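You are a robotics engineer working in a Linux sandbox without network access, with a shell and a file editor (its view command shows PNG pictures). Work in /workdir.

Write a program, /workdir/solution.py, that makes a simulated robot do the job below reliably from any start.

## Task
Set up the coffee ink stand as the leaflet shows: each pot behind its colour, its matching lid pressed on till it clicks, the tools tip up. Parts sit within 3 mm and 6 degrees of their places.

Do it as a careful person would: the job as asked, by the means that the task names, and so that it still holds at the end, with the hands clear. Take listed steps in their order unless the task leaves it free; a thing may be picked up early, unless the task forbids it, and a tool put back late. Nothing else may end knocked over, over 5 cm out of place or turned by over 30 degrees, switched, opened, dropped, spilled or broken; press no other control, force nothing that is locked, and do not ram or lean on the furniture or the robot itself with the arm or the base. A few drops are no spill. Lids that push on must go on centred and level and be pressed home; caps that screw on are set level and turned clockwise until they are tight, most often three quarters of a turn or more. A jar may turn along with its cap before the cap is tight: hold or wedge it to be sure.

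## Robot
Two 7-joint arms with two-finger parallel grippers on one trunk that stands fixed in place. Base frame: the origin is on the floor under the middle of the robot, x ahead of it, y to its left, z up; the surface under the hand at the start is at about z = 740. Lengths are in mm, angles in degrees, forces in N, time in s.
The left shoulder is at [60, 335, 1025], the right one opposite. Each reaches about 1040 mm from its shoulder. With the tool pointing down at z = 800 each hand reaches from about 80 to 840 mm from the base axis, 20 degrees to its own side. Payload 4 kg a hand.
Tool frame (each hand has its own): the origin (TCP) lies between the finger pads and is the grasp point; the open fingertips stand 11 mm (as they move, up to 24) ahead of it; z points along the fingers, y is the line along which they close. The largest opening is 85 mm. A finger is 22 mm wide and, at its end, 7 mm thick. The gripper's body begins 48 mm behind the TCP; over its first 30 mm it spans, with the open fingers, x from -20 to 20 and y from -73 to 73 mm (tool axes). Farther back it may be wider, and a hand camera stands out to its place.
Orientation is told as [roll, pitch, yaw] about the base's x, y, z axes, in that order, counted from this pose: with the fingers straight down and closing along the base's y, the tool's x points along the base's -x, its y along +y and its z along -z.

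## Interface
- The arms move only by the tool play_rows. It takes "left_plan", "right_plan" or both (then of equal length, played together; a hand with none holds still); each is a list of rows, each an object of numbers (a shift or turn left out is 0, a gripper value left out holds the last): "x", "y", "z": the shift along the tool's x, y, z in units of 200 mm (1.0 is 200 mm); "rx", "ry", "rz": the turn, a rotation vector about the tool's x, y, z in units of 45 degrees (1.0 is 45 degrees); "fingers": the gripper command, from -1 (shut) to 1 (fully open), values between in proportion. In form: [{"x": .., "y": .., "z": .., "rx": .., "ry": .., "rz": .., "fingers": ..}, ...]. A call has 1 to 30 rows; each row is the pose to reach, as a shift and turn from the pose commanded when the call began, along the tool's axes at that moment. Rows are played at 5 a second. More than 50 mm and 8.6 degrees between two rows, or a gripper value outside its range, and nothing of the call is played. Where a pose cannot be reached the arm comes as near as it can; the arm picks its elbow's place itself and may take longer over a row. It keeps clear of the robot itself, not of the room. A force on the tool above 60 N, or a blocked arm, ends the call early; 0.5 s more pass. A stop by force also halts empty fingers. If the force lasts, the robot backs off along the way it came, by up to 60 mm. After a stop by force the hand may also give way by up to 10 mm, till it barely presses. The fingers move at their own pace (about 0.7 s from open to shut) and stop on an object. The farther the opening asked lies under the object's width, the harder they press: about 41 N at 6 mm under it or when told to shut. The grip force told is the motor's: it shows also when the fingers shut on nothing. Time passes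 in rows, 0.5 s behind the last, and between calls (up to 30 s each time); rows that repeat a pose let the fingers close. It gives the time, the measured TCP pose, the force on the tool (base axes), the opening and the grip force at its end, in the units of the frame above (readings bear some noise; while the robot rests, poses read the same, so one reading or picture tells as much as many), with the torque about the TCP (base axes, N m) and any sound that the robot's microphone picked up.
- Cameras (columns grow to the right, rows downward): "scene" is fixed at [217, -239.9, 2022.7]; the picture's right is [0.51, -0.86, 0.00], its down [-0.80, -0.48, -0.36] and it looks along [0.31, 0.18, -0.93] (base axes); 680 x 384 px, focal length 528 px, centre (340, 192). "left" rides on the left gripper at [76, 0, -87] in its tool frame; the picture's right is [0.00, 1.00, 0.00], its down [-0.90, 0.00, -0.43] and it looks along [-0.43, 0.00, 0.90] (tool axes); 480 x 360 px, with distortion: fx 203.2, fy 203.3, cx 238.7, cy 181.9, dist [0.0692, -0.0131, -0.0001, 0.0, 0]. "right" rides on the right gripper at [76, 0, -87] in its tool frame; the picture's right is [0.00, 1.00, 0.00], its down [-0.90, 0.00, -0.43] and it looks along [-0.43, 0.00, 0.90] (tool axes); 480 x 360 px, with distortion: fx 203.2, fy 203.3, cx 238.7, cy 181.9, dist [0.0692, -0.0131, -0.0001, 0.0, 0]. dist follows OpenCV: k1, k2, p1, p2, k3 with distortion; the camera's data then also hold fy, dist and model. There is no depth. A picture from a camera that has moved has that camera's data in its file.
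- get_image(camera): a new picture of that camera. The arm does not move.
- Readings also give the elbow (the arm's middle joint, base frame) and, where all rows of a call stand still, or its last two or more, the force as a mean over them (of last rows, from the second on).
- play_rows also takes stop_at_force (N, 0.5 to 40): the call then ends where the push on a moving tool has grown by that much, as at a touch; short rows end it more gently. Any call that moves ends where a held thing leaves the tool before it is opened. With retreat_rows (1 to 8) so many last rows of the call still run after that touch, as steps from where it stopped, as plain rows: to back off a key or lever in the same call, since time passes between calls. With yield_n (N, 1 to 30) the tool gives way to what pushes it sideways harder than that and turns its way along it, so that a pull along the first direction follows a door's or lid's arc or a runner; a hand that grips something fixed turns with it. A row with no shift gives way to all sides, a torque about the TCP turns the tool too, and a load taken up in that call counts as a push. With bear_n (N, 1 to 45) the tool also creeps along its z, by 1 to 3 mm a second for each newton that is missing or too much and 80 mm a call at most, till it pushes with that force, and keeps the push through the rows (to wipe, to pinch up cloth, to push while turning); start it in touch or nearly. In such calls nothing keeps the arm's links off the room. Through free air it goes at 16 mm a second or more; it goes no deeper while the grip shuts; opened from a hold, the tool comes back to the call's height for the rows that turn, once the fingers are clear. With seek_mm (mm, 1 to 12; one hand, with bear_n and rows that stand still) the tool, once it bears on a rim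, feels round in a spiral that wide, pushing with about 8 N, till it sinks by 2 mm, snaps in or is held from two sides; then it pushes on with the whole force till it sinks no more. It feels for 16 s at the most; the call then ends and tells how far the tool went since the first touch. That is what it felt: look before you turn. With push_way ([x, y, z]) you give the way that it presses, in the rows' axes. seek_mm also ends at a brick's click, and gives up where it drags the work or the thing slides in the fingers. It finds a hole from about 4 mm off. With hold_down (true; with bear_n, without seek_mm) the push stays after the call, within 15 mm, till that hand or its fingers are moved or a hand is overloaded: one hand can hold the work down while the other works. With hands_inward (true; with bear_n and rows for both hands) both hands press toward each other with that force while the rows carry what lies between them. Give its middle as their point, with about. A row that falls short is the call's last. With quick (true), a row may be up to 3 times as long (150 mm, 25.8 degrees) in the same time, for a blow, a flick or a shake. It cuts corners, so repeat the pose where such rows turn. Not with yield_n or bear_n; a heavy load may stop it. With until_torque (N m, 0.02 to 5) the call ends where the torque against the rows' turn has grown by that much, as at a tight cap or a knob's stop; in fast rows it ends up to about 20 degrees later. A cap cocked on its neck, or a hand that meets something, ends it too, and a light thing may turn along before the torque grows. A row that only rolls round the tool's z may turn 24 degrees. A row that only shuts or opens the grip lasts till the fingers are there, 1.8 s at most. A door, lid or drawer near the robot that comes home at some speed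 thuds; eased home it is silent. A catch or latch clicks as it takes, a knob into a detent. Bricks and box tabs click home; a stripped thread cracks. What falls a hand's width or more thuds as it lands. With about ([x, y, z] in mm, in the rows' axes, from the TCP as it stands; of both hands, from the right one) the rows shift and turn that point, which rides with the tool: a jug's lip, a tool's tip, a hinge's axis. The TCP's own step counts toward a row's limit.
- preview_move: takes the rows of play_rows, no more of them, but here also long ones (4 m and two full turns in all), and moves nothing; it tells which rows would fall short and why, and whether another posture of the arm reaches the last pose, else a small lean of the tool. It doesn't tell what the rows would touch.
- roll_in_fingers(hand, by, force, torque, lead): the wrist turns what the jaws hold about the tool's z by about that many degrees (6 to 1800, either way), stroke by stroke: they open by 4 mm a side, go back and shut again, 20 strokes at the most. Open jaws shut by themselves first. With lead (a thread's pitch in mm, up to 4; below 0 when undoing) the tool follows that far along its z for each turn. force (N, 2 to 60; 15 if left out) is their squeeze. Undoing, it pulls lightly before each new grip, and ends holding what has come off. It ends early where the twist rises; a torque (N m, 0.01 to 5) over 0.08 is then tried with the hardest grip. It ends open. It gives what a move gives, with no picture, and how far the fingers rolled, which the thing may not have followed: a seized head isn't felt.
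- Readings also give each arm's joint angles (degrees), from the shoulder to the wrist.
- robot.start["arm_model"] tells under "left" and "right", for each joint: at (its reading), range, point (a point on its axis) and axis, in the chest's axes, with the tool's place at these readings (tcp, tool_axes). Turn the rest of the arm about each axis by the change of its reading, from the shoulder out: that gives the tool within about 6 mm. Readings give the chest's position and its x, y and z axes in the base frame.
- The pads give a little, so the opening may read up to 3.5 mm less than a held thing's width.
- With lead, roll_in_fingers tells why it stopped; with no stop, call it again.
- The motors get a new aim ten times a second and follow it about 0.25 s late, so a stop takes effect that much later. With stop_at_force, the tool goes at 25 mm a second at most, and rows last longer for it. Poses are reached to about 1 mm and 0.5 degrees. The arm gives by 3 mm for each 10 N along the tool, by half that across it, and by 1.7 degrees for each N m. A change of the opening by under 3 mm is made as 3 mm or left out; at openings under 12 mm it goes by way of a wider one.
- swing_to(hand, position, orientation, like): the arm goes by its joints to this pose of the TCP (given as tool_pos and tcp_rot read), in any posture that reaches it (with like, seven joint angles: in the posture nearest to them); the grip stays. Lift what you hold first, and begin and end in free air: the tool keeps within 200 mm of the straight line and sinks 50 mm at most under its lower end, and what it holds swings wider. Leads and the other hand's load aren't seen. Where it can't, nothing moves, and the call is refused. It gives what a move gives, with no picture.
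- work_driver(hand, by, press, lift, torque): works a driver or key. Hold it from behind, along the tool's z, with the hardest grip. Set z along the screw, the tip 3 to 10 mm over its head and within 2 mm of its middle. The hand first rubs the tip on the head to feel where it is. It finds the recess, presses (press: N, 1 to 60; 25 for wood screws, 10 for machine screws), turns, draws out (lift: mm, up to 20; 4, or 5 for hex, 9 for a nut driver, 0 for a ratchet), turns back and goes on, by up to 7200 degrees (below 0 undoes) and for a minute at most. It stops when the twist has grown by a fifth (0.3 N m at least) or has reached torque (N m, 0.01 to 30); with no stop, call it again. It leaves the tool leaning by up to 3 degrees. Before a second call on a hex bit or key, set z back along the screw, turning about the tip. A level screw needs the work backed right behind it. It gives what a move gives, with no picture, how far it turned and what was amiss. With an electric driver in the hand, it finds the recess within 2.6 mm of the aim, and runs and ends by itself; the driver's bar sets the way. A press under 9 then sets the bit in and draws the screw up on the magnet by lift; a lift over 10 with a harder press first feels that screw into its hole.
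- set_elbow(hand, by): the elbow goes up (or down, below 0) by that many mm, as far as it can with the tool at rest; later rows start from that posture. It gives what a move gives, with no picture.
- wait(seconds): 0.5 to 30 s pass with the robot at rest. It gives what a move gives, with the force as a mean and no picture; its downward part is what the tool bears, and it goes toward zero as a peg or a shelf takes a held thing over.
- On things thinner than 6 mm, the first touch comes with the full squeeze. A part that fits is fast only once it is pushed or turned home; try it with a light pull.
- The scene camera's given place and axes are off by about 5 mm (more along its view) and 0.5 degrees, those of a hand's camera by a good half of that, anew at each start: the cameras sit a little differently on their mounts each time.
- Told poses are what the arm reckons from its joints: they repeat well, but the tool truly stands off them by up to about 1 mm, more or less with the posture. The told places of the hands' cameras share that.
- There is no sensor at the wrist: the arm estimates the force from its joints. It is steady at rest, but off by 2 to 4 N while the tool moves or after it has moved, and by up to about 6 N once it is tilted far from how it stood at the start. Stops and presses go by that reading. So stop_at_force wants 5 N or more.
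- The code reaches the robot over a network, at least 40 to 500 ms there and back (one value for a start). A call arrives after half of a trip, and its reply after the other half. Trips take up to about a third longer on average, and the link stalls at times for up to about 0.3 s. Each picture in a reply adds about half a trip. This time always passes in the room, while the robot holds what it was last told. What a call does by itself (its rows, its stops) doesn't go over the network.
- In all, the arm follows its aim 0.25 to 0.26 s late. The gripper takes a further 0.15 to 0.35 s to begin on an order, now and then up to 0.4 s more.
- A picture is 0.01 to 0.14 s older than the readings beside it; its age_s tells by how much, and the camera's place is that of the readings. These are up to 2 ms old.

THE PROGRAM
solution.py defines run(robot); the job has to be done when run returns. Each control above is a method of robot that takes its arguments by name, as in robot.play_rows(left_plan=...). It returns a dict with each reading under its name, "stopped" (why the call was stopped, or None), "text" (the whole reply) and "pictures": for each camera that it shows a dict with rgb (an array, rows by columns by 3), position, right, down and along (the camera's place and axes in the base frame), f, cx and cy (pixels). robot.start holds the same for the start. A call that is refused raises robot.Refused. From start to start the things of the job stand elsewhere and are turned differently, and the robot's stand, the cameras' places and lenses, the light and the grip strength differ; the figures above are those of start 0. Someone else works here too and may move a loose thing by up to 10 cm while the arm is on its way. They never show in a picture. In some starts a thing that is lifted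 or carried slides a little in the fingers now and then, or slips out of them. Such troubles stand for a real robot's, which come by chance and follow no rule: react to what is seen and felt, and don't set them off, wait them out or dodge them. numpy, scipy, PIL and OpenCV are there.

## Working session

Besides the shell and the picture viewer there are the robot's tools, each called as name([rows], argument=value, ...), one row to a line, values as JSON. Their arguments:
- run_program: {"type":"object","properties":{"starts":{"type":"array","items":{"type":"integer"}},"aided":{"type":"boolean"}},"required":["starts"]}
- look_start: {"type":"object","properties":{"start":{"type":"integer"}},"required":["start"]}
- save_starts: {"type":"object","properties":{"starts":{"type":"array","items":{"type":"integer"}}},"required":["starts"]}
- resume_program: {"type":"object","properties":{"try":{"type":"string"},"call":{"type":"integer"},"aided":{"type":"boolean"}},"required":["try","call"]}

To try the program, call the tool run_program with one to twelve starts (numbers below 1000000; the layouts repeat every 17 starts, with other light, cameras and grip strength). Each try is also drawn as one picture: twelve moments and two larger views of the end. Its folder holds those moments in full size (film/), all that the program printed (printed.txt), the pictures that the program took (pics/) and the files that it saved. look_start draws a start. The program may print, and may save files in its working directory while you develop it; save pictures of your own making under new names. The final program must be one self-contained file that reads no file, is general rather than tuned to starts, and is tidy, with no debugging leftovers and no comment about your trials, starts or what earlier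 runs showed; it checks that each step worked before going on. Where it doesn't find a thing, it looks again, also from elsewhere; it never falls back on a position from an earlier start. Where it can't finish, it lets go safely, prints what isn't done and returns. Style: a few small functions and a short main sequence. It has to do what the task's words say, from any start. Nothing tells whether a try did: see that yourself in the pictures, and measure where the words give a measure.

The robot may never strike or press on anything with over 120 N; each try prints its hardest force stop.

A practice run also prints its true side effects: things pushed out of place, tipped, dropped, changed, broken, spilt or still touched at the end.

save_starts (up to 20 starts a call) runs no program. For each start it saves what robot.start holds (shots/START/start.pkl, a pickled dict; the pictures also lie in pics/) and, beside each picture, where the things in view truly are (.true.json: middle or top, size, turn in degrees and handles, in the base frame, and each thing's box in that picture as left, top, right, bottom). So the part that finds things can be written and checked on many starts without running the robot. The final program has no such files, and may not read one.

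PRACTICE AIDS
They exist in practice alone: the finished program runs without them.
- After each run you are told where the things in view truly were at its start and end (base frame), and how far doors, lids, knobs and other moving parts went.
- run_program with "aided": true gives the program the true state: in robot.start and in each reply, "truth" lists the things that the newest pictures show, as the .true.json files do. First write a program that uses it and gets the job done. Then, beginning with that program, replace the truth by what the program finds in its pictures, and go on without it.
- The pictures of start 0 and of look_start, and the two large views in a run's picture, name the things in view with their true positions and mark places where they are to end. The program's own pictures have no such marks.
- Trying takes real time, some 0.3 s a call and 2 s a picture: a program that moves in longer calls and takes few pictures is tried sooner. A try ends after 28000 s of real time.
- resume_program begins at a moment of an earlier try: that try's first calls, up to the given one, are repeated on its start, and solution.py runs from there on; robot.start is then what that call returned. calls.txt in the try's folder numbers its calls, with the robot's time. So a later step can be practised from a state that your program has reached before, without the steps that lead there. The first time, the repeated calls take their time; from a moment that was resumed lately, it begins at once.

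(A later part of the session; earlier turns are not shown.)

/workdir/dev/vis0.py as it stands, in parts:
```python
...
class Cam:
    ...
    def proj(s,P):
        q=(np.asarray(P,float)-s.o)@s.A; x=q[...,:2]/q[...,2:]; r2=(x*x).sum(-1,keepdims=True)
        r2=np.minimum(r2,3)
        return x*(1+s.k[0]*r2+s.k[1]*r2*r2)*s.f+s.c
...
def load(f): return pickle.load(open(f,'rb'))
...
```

```bash
cd /workdir && cat dev/vis0.py dev/m1.py dev/m2.py dev/mont.py; cat shots/0/pics/*scene.true.json | head -c 6000; ls shots/0/pics
```

```text
import numpy as np, cv2, pickle
from scipy.spatial.transform import Rotation as Rot
from scipy.optimize import least_squares
from scipy.ndimage import map_coordinates, gaussian_filter1d
np.set_printoptions(precision=2,suppress=True,linewidth=180)
class Cam:
    def __init__(s,d,c=np.zeros(7)):
        pic=d['pic']; s.d=d; s.rgb=pic['rgb']
        A=np.array([pic['right'],pic['down'],pic['along']]).T
        s.o=pic['position']+A@c[:3]; s.A=A@Rot.from_rotvec(c[3:6],degrees=True).as_matrix()
        s.f=np.array([pic['f'],pic['fy']])*(1+c[6]/100); s.c=np.array([pic['cx'],pic['cy']]); s.k=np.array(pic['dist'])
        if len(c)>7: s.c=s.c+c[7:9]; s.k=s.k+np.array([c[9]/100,0,0,0,0])
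    def proj(s,P):
        q=(np.asarray(P,float)-s.o)@s.A; x=q[...,:2]/q[...,2:]; r2=(x*x).sum(-1,keepdims=True)
        r2=np.minimum(r2,3)
        return x*(1+s.k[0]*r2+s.k[1]*r2*r2)*s.f+s.c
    def ray(s,uv):
        xd=(np.asarray(uv,float)-s.c)/s.f; x=xd.copy()
        for _ in range(10):
            r2=(x*x).sum(-1,keepdims=True); x=xd/(1+s.k[0]*r2+s.k[1]*r2*r2)
        return np.concatenate([x,np.ones_like(x[...,:1])],-1)@s.A.T
    def plane(s,uv,v,ax=2):
        d=s.ray(uv); return s.o+d*((v-s.o[ax])/d[...,ax:ax+1])
    def sample(s,P):
        uv=s.proj(P).astype(np.float32); return cv2.remap(s.rgb,uv[...,0],uv[...,1],cv2.INTER_CUBIC)
def load(f): return pickle.load(open(f,'rb'))
def edges(cam,P,N,rng=4):
    uv=cam.proj(P); T=np.cross(N,[0,0,1.]); t=cam.proj(P+0.1*T)-uv; t/=np.linalg.norm(t,axis=1,keepdims=True)
    n=np.c_[t[:,1],-t[:,0]]; n*=np.sign(((cam.proj(P+0.1*N)-uv)*n).sum(1))[:,None]
    s=np.arange(-rng-1,rng+1.01,.25); q=(uv[:,None]+s[None,:,None]*n[:,None]).astype(np.float32)
    pr=cv2.remap(cam.rgb.astype(np.float32),q[...,0],q[...,1],cv2.INTER_CUBIC)
    g=np.linalg.norm(gaussian_filter1d(pr,2.5,axis=1,order=1),axis=2)*4
    g[:,:4]=0; g[:,-4:]=0
    k=g.argmax(1); ok=(g.max(1)>5)&(uv[:,0]>6)&(uv[:,0]<474)&(uv[:,1]>6)&(uv[:,1]<354)&(k>4)&(k<len(s)-5)
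    ok&=(uv[:,1]<208)|((abs(uv[:,0]-241)<60)&(uv[:,1]<310))
    return uv+s[k][:,None]*n,n,ok
from vis0 import *
D=[load(f'/workdir/runs/004_start1/{n}.pkl') for n in 'base1 base2 base3 base4 base5 base6 pots1 pots2 posts1'.split()]
H=np.array([[545,81,19],[545,27,19],[545,-27,19],[545,-81,19],[599,95,4.5],[599,50,7.5],[599,0,5],[599,-50,6],[599,-95,4.5]],float)
def model(H):
    P=[];N=[]
    for h in H:
        a=np.linspace(0,2*np.pi,32,endpoint=False); n=np.c_[np.cos(a),np.sin(a),0*a]
        P.append([h[0],h[1],771]+h[2]*n);N.append(n)
    t=np.linspace(-.9,.9,30)
    for sg in(-1,1):
        P.append(np.c_[565+54*sg+0*t,115*t,771+0*t]);N.append(np.tile([sg,0,0.],(30,1)))
        P.append(np.c_[565+54*t,115*sg+0*t,771+0*t]);N.append(np.tile([0,sg,0.],(30,1)))
    return np.vstack(P),np.vstack(N)
for nc in (6,7,10):
  x=np.r_[np.zeros(10),H.ravel()]
  for rng in (6,5,3,2,1.5,1.5):
    P,N=model(x[10:].reshape(-1,3)); E=[edges(Cam(d,x[:10]),P,N,rng) for d in D]
    def res(x):
        P,N=model(x[10:].reshape(-1,3))
        return np.concatenate([((Cam(d,x[:10]).proj(P)-e)*n).sum(1)[ok] for d,(e,n,ok) in zip(D,E)]+[x[nc:10]*100]*20)
    r=least_squares(res,x,loss='cauchy',f_scale=rng/5); x=r.x
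  print(x[:10],np.median(abs(r.fun))); print(x[10:].reshape(-1,3).T)
from vis0 import *
cl=np.array([-3.29,1.32,-1.18,-0.09,0.39,0.1,0])
def side(cam,c,w,z0,z1,sc=8):
    d=np.r_[np.array(c)-cam.o[:2],0]; d/=np.linalg.norm(d); r=np.cross(d,[0,0,1])
    U,Z=np.meshgrid(np.arange(-w,w,1/sc),np.arange(z1,z0,-1/sc))
    im=cam.sample(np.r_[c,0]+U[...,None]*r+Z[...,None]*np.array([0,0,1]))[...,::-1].copy()
    for z in range(int(np.ceil(z0/5)*5),z1,5):
        y=int((z1-z)*sc); cv2.line(im,(0,y),(8,y),(255,0,255)); 
        for u in range(-w//5*5,w,5): cv2.circle(im,(int((u+w)*sc),y),1,(255,0,255),-1)
        if z%10==0: cv2.putText(im,str(z),(10,y+4),0,.4,(255,0,255))
    return im
if __name__=='__main__':
  g=lambda n:Cam(load(f'/workdir/runs/004_start1/{n}.pkl'),cl)
  ims=[side(g('pots1'),[535,270],25,735,830),side(g('pots1'),[630,209],25,735,830),side(g('posts1'),[695,180],25,735,830),side(g('pots2'),[695,180],25,735,830)]
  X,Y=np.meshgrid(np.arange(780,740,-1/6.667),np.arange(270,30,-1/6.667),indexing='ij')
  c=g('rail1'); im=c.sample(np.dstack([X,Y,0*X+767]))[...,::-1][:,:1600].copy()
  for y,r in [(92,4.5),(48,7.8),(0,5.1),(-48,6.1),(-92,4.5)]: cv2.circle(im,(int((120-y)*6.667),133),int(r*6.667),(255,0,255))
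  cv2.imwrite('../v/a.png',np.vstack([np.hstack(ims),im]))
import sys, cv2, numpy as np
# usage: mont.py out cols scale files...
out, cols, sc = sys.argv[1], int(sys.argv[2]), float(sys.argv[3])
ims=[]
for f in sys.argv[4:]:
    im=cv2.imread(f)
    if im.shape[:2]==(360,480): im=im[::-1,::-1]
    im=cv2.resize(im,None,fx=sc,fy=sc,interpolation=cv2.INTER_CUBIC if sc>1 else cv2.INTER_AREA)
    cv2.putText(im,f[-34:],(3,12),0,0.4,(255,0,255),1); ims.append(im)
h=max(i.shape[0] for i in ims); w=max(i.shape[1] for i in ims)
ims=[cv2.copyMakeBorder(i,0,h-i.shape[0],0,w-i.shape[1],0) for i in ims]
while len(ims)%cols: ims.append(ims[0]*0)
cv2.imwrite(out,np.vstack([np.hstack(ims[i:i+cols]) for i in range(0,len(ims),cols)]))
{"time_s": 0.0, "things": [{"name": "pale coffee ink pot", "centre": [615.0, 170.0, 768.0], "size": [36.0, 36.0, 38.0], "yaw": -90.0, "tilt": 0, "foot_top_z": [749.0, 787.0], "box": [278, 156, 292, 171]}, {"name": "light coffee ink pot", "centre": [535.0, 90.0, 768.0], "size": [36.0, 36.0, 38.0], "yaw": -90.0, "tilt": 0, "foot_top_z": [749.0, 787.0], "box": [286, 194, 301, 211]}, {"name": "strong coffee ink pot", "centre": [535.0, 170.0, 768.0], "size": [36.0, 36.0, 38.0], "yaw": -90.0, "tilt": 0, "foot_top_z": [749.0, 787.0], "box": [259, 179, 275, 196]}, {"name": "dark coffee ink pot", "centre": [596.0, 83.0, 768.0], "size": [36.0, 36.0, 38.0], "yaw": 35.0, "tilt": 0, "foot_top_z": [749.0, 787.0], "box": [301, 176, 316, 193]}, {"name": "rail post", "centre": [695.0, 80.0, 784.0], "size": [16.0, 16.0, 66.0], "yaw": -90.0, "tilt": 0, "foot_top_z": [751.0, 817.0], "box": [326, 145, 333, 158]}, {"name": "rail post", "centre": [695.0, 20.0, 784.0], "size": [16.0, 16.0, 66.0], "yaw": -90.0, "tilt": 0, "foot_top_z": [751.0, 817.0], "box": [346, 156, 353, 169]},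 {"name": "tool rail", "centre": [760.0, 50.0, 762.0], "size": [216.0, 28.0, 10.0], "yaw": -90.0, "tilt": 0, "foot_top_z": [757.0, 767.0], "box": [315, 119, 390, 166]}, {"name": "inking fork", "centre": [695.0, -290.0, 825.0], "size": [22.0, 4.0, 152.0], "yaw": -90.0, "tilt": 0, "foot_top_z": [749.0, 901.0], "box": [455, 204, 472, 223]}, {"name": "wash brush", "centre": [695.0, -220.0, 828.0], "size": [9.0, 9.0, 158.0], "yaw": -90.0, "tilt": 0, "foot_top_z": [749.0, 907.0], "box": [431, 190, 442, 209]}, {"name": "dip pen", "centre": [695.0, -160.0, 826.0], "size": [11.0, 11.0, 154.0], "yaw": -90.0, "tilt": 0, "foot_top_z": [749.0, 903.0]}, {"name": "pot lid", "centre": [535.0, -370.0, 755.0], "size": [37.0, 37.0, 12.0], "yaw": -90.0, "tilt": 0, "foot_top_z": [749.0, 761.0], "box": [447, 288, 464, 305]}, {"name": "pot lid", "centre": [615.0, -370.0, 755.0], "size": [37.0, 37.0, 12.0], "yaw": -90.0, "tilt": 0, "foot_top_z": [749.0, 761.0], "box": [462, 260, 478, 276]}, {"name": "pot lid", "centre": [615.0, -290.0, 755.0], "size": [37.0, 37.0, 12.0], "yaw": -90.0, "tilt": 0, "foot_top_z": [749.0, 761.0], "box": [433, 244, 449, 260]}, {"name": "pot lid", "centre": [535.0, -290.0, 755.0], "size": [37.0, 37.0, 12.0], "yaw": -90.0, "tilt": 0, "foot_top_z": [749.0, 761.0], "box": [418, 272, 434, 288]}, {"name": "ink stand base", "centre": [565.0, -100.0, 760.0], "size": [230.0, 108.0, 22.0], "yaw": -90.0, "tilt": 0, "foot_top_z": [749.0, 771.0], "box": [314, 190, 347, 236]}, {"name": "ink stand project board", "centre": [635.0, -100.0, 764.0], "size": [740.0, 330.0, 49.0], "yaw": -90.0, "tilt": 0, "foot_top_z": [740.0, 789.0], "box": [222, 97, 537, 343]}]}000_left.json
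000_left.png
000_left.true.json
000_right.json
000_right.png
000_right.true.json
000_scene.json
000_scene.png
000_scene.true.json
```

```bash
cd /workdir && python3 dev/mont.py v/a.png 2 1.4 shots/{0,3,7,12}/pics/000_scene.png; ls runs/011_start0/pics | head -150 | tr '\n' ' '; cat runs/011_start0/log.txt | cut -c1-220 | head -40
```

```text
000_left.json 000_left.png 000_right.json 000_right.png 000_scene.json 000_scene.png 003_right.json 003_right.png 006_right.json 006_right.png 008_right.json 008_right.png 010_right.json 010_right.png 013_right.json 013_right.png 016_right.json 016_right.png 018_right.json 018_right.png 023_left.json 023_left.png 025_left.json 025_left.png 028_left.json 028_left.png 030_left.json 030_left.png 033_left.json 033_left.png 035_left.json 035_left.png 038_left.json 038_left.png 041_left.json 041_left.png 044_left.json 044_left.png 047_left.json 047_left.png 050_left.json 050_left.png 056_left.json 056_left.png 057_right.json 057_right.png 062_left.json 062_left.png 065_left.json 065_left.png 071_left.json 071_left.png 073_left.json 073_left.png 080_left.json 080_left.png 081_right.json 081_right.png 086_left.json 086_left.png 089_left.json 089_left.png 095_left.json 095_left.png 097_left.json 097_left.png 104_left.json 104_left.png 105_right.json 105_right.png 110_left.json 110_left.png 112_left.json 112_left.png 118_left.json 118_left.png 120_left.json 120_left.png 125_left.json 125_left.png 126_right.json 126_right.png 131_left.json 131_left.png 134_right.json 134_right.png 137_right.json 137_right.png 140_right.json 140_right.png 143_right.json 143_right.png 147_right.json 147_right.png 148_left.json 148_left.png 153_right.json 153_right.png 160_right.json 160_right.png 162_right.json 162_right.png 165_right.json 165_right.png 167_right.json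 167_right.png 174_right.json 174_right.png 175_left.json 175_left.png 180_right.json 180_right.png 188_right.json 188_right.png 190_right.json 190_right.png 195_right.json 195_right.png 198_right.json 198_right.png 202_right.json 202_right.png 203_left.json 203_left.png 208_right.json 208_right.png 214_right.json 214_right.png 216_right.json 216_right.png 222_right.json 222_right.png 224_right.json 224_right.png 228_right.json 228_right.png 229_left.json 229_left.png 234_right.json 234_right.png 240_right.json 240_right.png 244_left.json 244_left.png 247_left.json 247_left.png 249_left.json 249_left.png 255_left.json 255_left.png pot_dark left to go [ 0.3 -0.5  0.5] 64.6 41.3
pot_strong left to go [-0.1  0.5 -0.1] 91.1 40.1
pot_light left to go [-0.   0.3 -0.1] 116.0 40.6
pot_pale left to go [-0.6 -0.8 -0. ] 137.5 40.3
lid0 left to go [0.  0.2 1.2] 161.9 40.9
r [ 541.  -182.5  812. ] {'stop_at_force': 12} err [ 1.   0.1 12.8] F [ 1.5  0.4 -0.3] w 0.0 32.6 t 169.3 ['heard: snap', 'stopped in row 4 (right hand): the force on the tool changed by as much as ']
  pressed 12 824.8
lid1 left to go [-0.3  0.   1.5] 191.2 41.0
r [ 541.  -127.5  809.4] {'stop_at_force': 20} err [-0.1  0.3 14.9] F [2.  0.5 1.3] w 0.0 30.9 t 200.5 ['heard: snap', 'stopped in row 4 (right hand): the force on the tool changed by as much as ']
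  pressed 20 824.3
lid2 left to go [ 0.2 -0.4  0.4] 222.9 40.9
r [541.  -72.5 812. ] {'stop_at_force': 12} err [ 0.5  0.3 12.6] F [ 2.4 -0.6 -1. ] w 0.0 33.4 t 230.3 ['heard: snap', 'stopped in row 4 (right hand): the force on the tool changed by as much as ']
  pressed 12 824.6
lid3 left to go [0.2 0.6 1.2] 252.6 40.0
r [541.  -17.5 812. ] {'stop_at_force': 12} err [ 0.3  0.3 13.4] F [-0.2  0.3  2. ] w 0.0 30.9 t 260.3 ['heard: snap', 'stopped in row 4 (right hand): the force on the tool changed by as much as ']
  pressed 12 825.4
post0 left to go [0.9 0.  0.1] 285.2 40.6
post1 left to go [ 0.8 -0.6  0.8] 306.5 41.0
rail left to go [ 1.1 -0.2  0.6] 329.2 41.4
pen left to go [-0.1  0.6 -2.1] 359.6 41.1
brush left to go [ 0.6 -0.4 -2.3] 384.9 41.1
fork left to go [-0.1 -0.1 -1.4] 413.1 41.3
```

View /workdir/v/a.png

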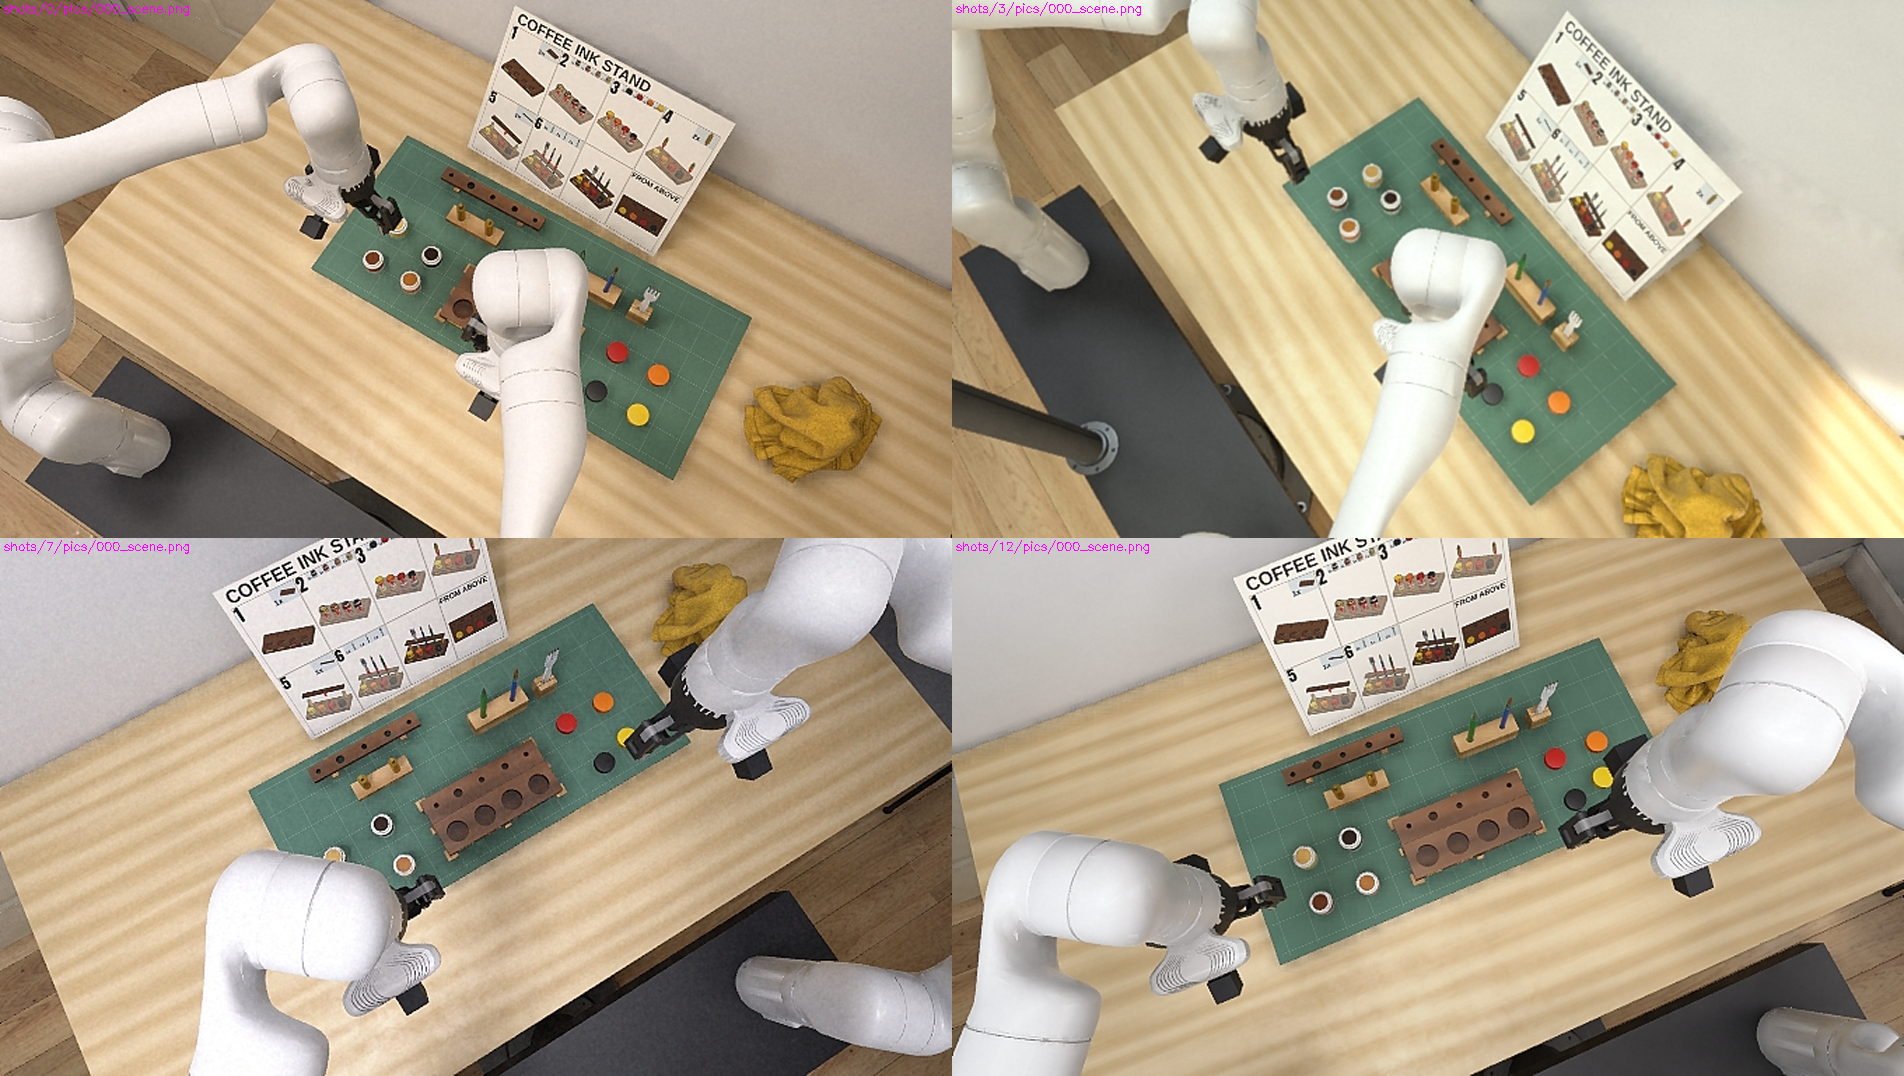

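```bash
cd /workdir && cat > dev/pm.py <<'EOF'
import sys, cv2, numpy as np, pickle
# usage: pm.py out cols scale pkl-files...
out, cols, sc = sys.argv[1], int(sys.argv[2]), float(sys.argv[3])
ims=[]
for f in sys.argv[4:]:
    im=pickle.load(open(f,'rb'))['pic']['rgb'][::-1,::-1,::-1].copy()
    im=cv2.resize(im,None,fx=sc,fy=sc,interpolation=cv2.INTER_CUBIC if sc>1 else cv2.INTER_AREA)
    cv2.putText(im,f[-34:],(3,12),0,0.4,(255,0,255),1); ims.append(im)
while len(ims)%cols: ims.append(ims[0]*0)
cv2.imwrite(out,np.vstack([np.hstack(ims[i:i+cols]) for i in range(0,len(ims),cols)]))
EOF
python3 dev/pm.py v/a.png 4 1 runs/011_start2/{cal_left0,survey_left,survey_right,pot_strong_a,pot_strong_b,pot_strong_d,pot_strong_h,pot_strong_e,lid1_a,lid1_b,lid1_d,lid1_f}.pkl; python3 dev/pm.py v/b.png 4 1 runs/011_start2/{post1_a,post1_b,post1_d,post1_e,rail_a,rail_b,rail_d,rail_e,brush_a,brush_b,brush_d,end}.pkl
```

```text
(no output)
```

View /workdir/v/a.png

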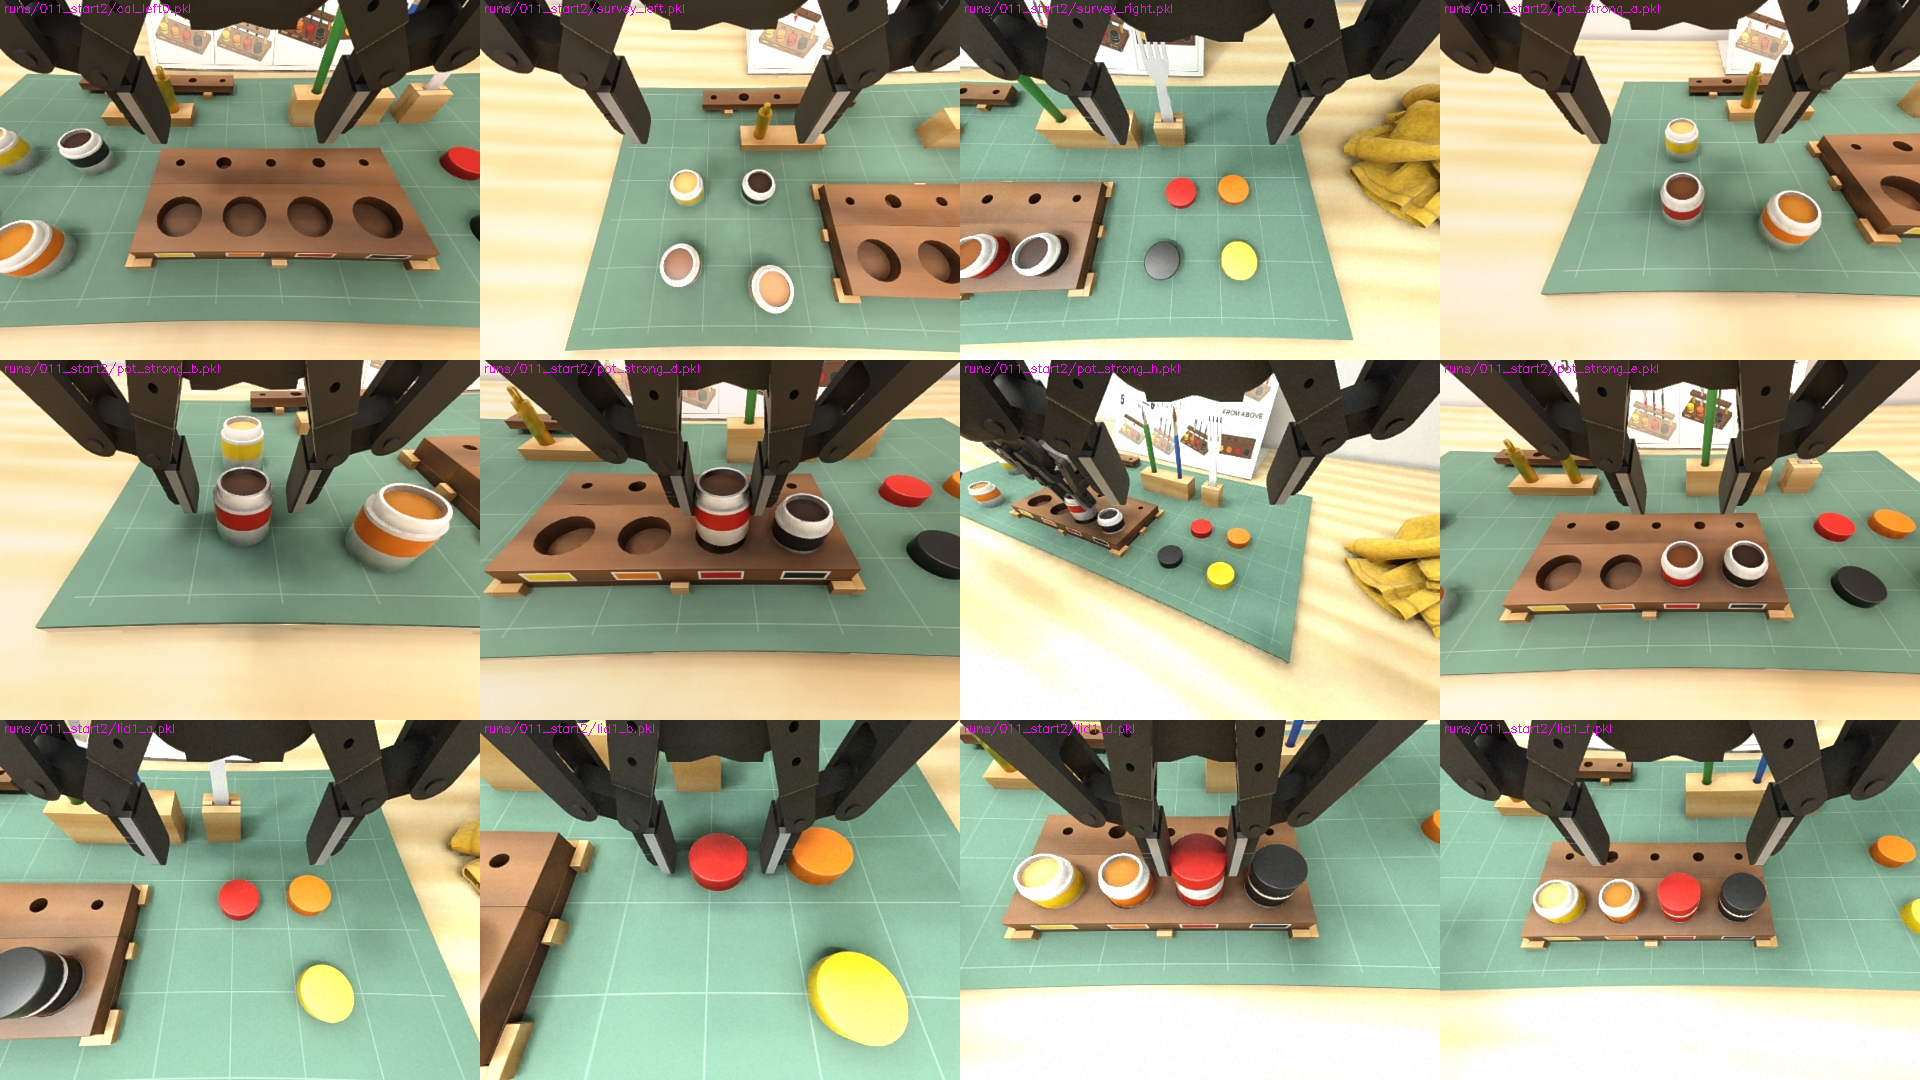

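View /workdir/v/b.png

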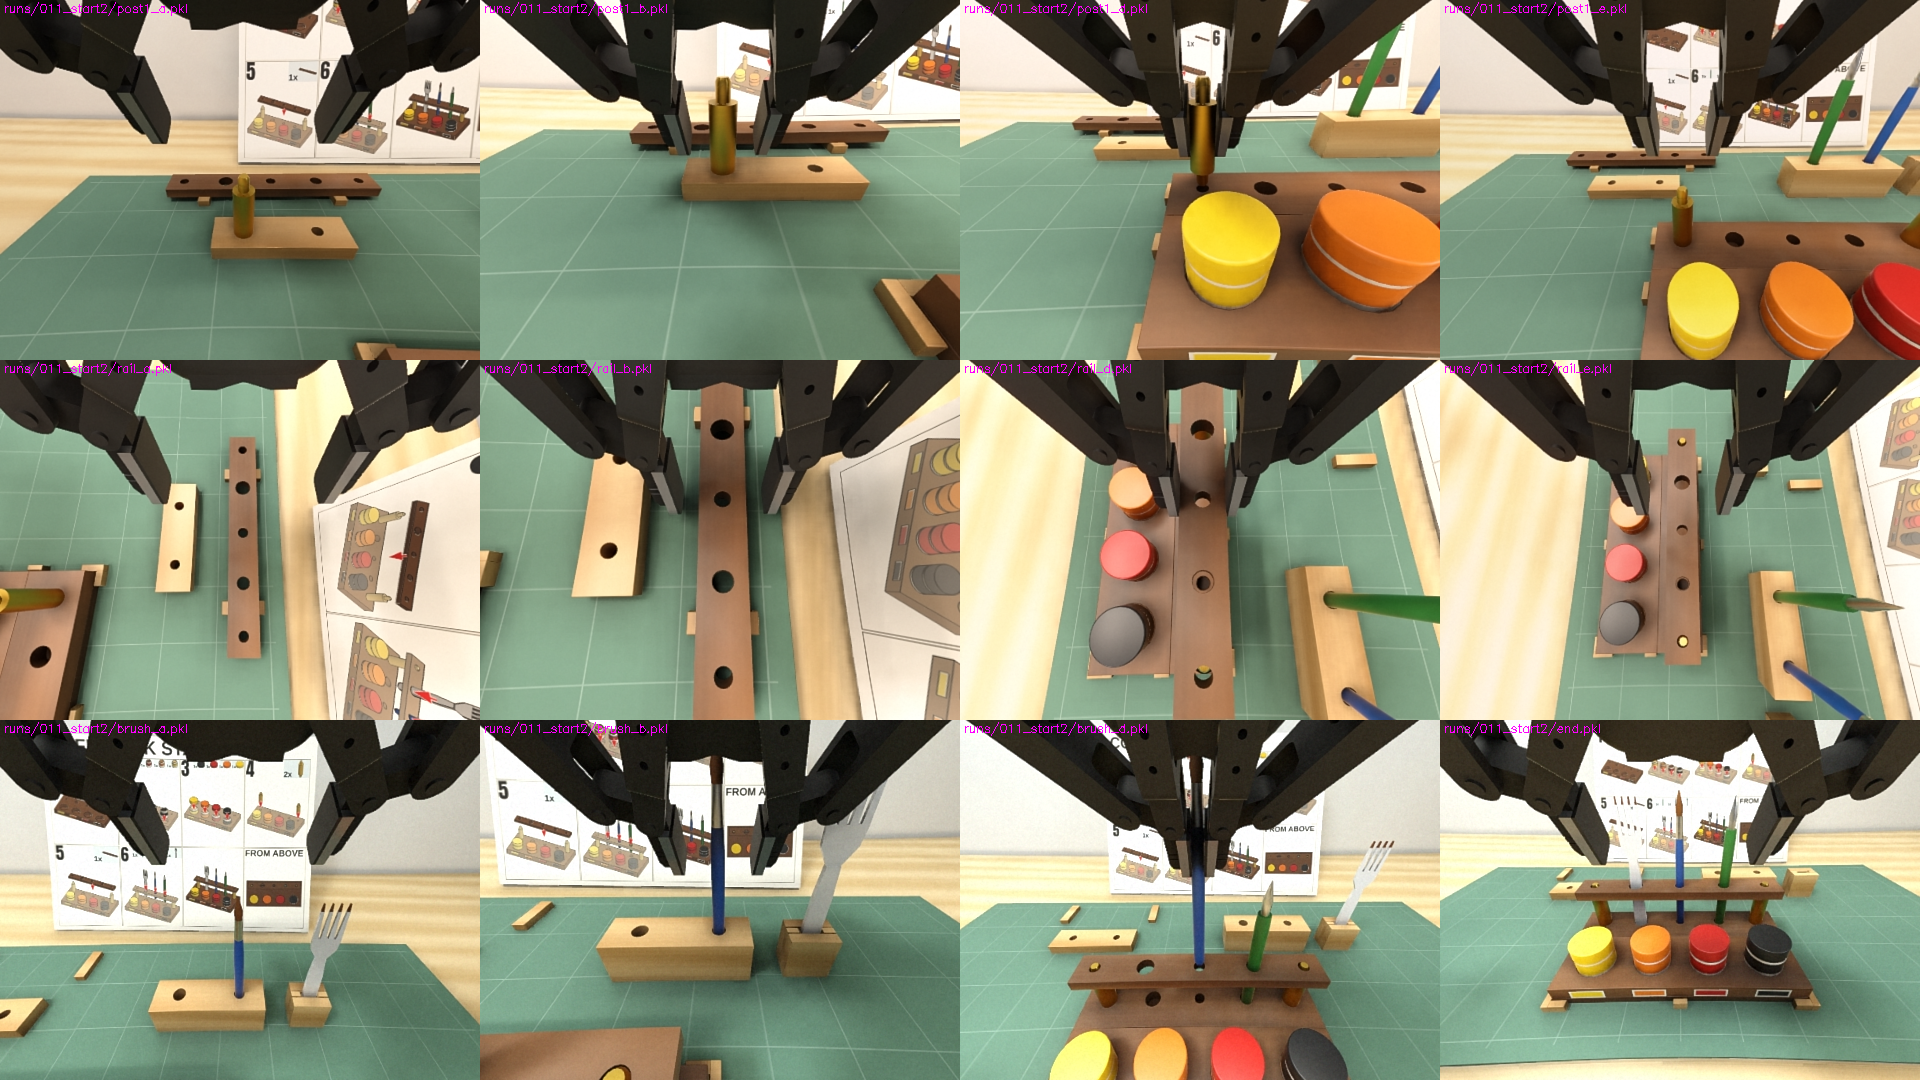

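```bash
cd /workdir/dev && cat > c1.py <<'EOF'
from vis0 import *
import json,glob,collections
S=collections.defaultdict(list)
def hsv(c): return cv2.cvtColor(np.float32([[c]])/255,cv2.COLOR_RGB2HSV)[0,0]
for s in (0,2,5,8,11,14):
  for f in sorted(glob.glob(f'../runs/011_start{s}/*.pkl')):
    n=f.split('/')[-1][:-4]; d=load(f); c=Cam(d); T=d['truth']
    by=[t for t in load(f'../runs/011_start{s}/cal_right0.pkl')['truth'] if 'base' in t['name']][0]['centre'][1]
    def add(k,P):
        P=np.array(P,float); uv=c.proj(P)
        if 5<uv[0]<475 and 5<uv[1]<205 or abs(uv[0]-240)<25 and 5<uv[1]<300:
            u,v=uv.round().astype(int); S[k].append(np.r_[hsv(np.median(c.rgb[v-1:v+2,u-1:u+2].reshape(-1,3),0)),s])
    if n.startswith('cal'):
        add('base',[585,by+20,771]); add('mat',[490,by+20,749]); add('pocket',[541,by+27,771]); add('table',[430,by,740])
        if n[-1]=='6':
            for k,y in (('y',82.5),('o',27.5),('r',-27.5),('k',-82.5)): add('label'+k,[511,by+y,762])
    if n[-2:] in('_a','_b'):
        t=min([t for t in T if 'stand' not in t['name']],key=lambda t:np.linalg.norm((np.array(t['centre'])-d['p'])[:2])); p=np.array(t['centre'])
        if n[:3]=='lid': add(n[:4],p+[0,0,6])
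        if n[:3]=='pot': add(n[:-2]+' band',p+[-18,0,1]); add(n[:-2]+' ink',p+[0,0,17]); add('white',p+[-16,0,13])
        if n[:4]=='post': add('post',p+[-8,0,0]); add('post',p+[-5,4,10])
        if n[:3]=='pen': add('pen',p); add('block',[695,by-90,789])
        if n[:3]=='bru': add('brush',p)
        if n[:3]=='for': add('fork',p)
        if n[:3]=='rai': add('rail',p+[0,-24,5])
for k,v in sorted(S.items()):
    v=np.array(v); v[:,0]=(v[:,0]+60)%360-60
    print(f'{k:16}',len(v),'h',np.percentile(v[:,0],[0,50,100]).round(),'s',np.percentile(v[:,1],[0,50,100]),'v',np.percentile(v[:,2],[0,50,100]))
EOF
python3 c1.py; cd ..; python3 dev/mont.py v/a.png 6 .66 shots/{0,1,2,3,4,5,6,7,8,9,10,11,12,13,14,15,16}/pics/000_left.png shots/{1,3,4,6,7,9,10}/pics/000_right.png
```

```text
base             74 h [19. 25. 29.] s [0.29 0.48 0.59] v [0.31 0.52 0.74]
block            10 h [33. 35. 38.] s [0.38 0.44 0.5 ] v [0.42 0.62 0.84]
brush            10 h [ 39. 219. 222.] s [0.2  0.67 0.74] v [0.21 0.36 0.55]
fork             10 h [ 32.  55. 140.] s [0.03 0.07 0.11] v [0.55 0.66 0.75]
labelk           11 h [25. 45. 84.] s [0.09 0.19 0.56] v [0.09 0.14 0.24]
labelo           11 h [24. 26. 29.] s [0.51 0.85 0.88] v [0.2  0.7  0.87]
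labelr           11 h [ 3.  4. 25.] s [0.53 0.83 0.87] v [0.21 0.57 0.75]
labely           11 h [24. 49. 53.] s [0.41 0.85 0.87] v [0.24 0.81 0.92]
lid0             10 h [-60.  50. 216.] s [0.02 0.04 0.11] v [0.14 0.2  0.28]
lid1             10 h [1. 3. 3.] s [0.74 0.77 0.79] v [0.64 0.79 1.  ]
lid2             10 h [27. 31. 39.] s [0.75 0.81 0.84] v [0.81 0.91 0.99]
lid3             10 h [48. 54. 60.] s [0.69 0.76 0.83] v [0.71 0.91 0.99]
mat              68 h [ 96. 144. 162.] s [0.16 0.22 0.28] v [0.4  0.58 0.78]
pen              10 h [107. 113. 120.] s [0.41 0.61 0.63] v [0.16 0.28 0.39]
pocket           69 h [13. 22. 28.] s [0.11 0.43 0.58] v [0.16 0.37 0.77]
post             40 h [ 29.  47. 120.] s [0.2  0.8  0.98] v [0.11 0.32 0.5 ]
pot_dark band    10 h [ 48. 136. 156.] s [0.1  0.2  0.27] v [0.09 0.12 0.18]
pot_dark ink     10 h [10. 20. 26.] s [0.1  0.23 0.38] v [0.21 0.23 0.29]
pot_light band   10 h [23. 27. 29.] s [0.63 0.87 0.91] v [0.67 0.74 0.8 ]
pot_light ink    10 h [23. 27. 32.] s [0.55 0.66 0.75] v [0.44 0.61 0.74]
pot_pale band    10 h [44. 50. 54.] s [0.66 0.85 0.9 ] v [0.64 0.75 0.86]
pot_pale ink     10 h [31. 37. 42.] s [0.45 0.52 0.6 ] v [0.53 0.67 0.87]
pot_strong band  10 h [4. 5. 9.] s [0.63 0.83 0.88] v [0.5  0.58 0.67]
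pot_strong ink   10 h [17. 20. 22.] s [0.38 0.56 0.69] v [0.29 0.42 0.5 ]
rail             10 h [20. 24. 26.] s [0.35 0.43 0.51] v [0.47 0.56 0.7 ]
table            33 h [33. 54. 80.] s [0.02 0.18 0.39] v [0.85 0.99 1.  ]
white            40 h [ 24.  42. 172.] s [0.02 0.08 0.24] v [0.62 0.79 1.  ]
```

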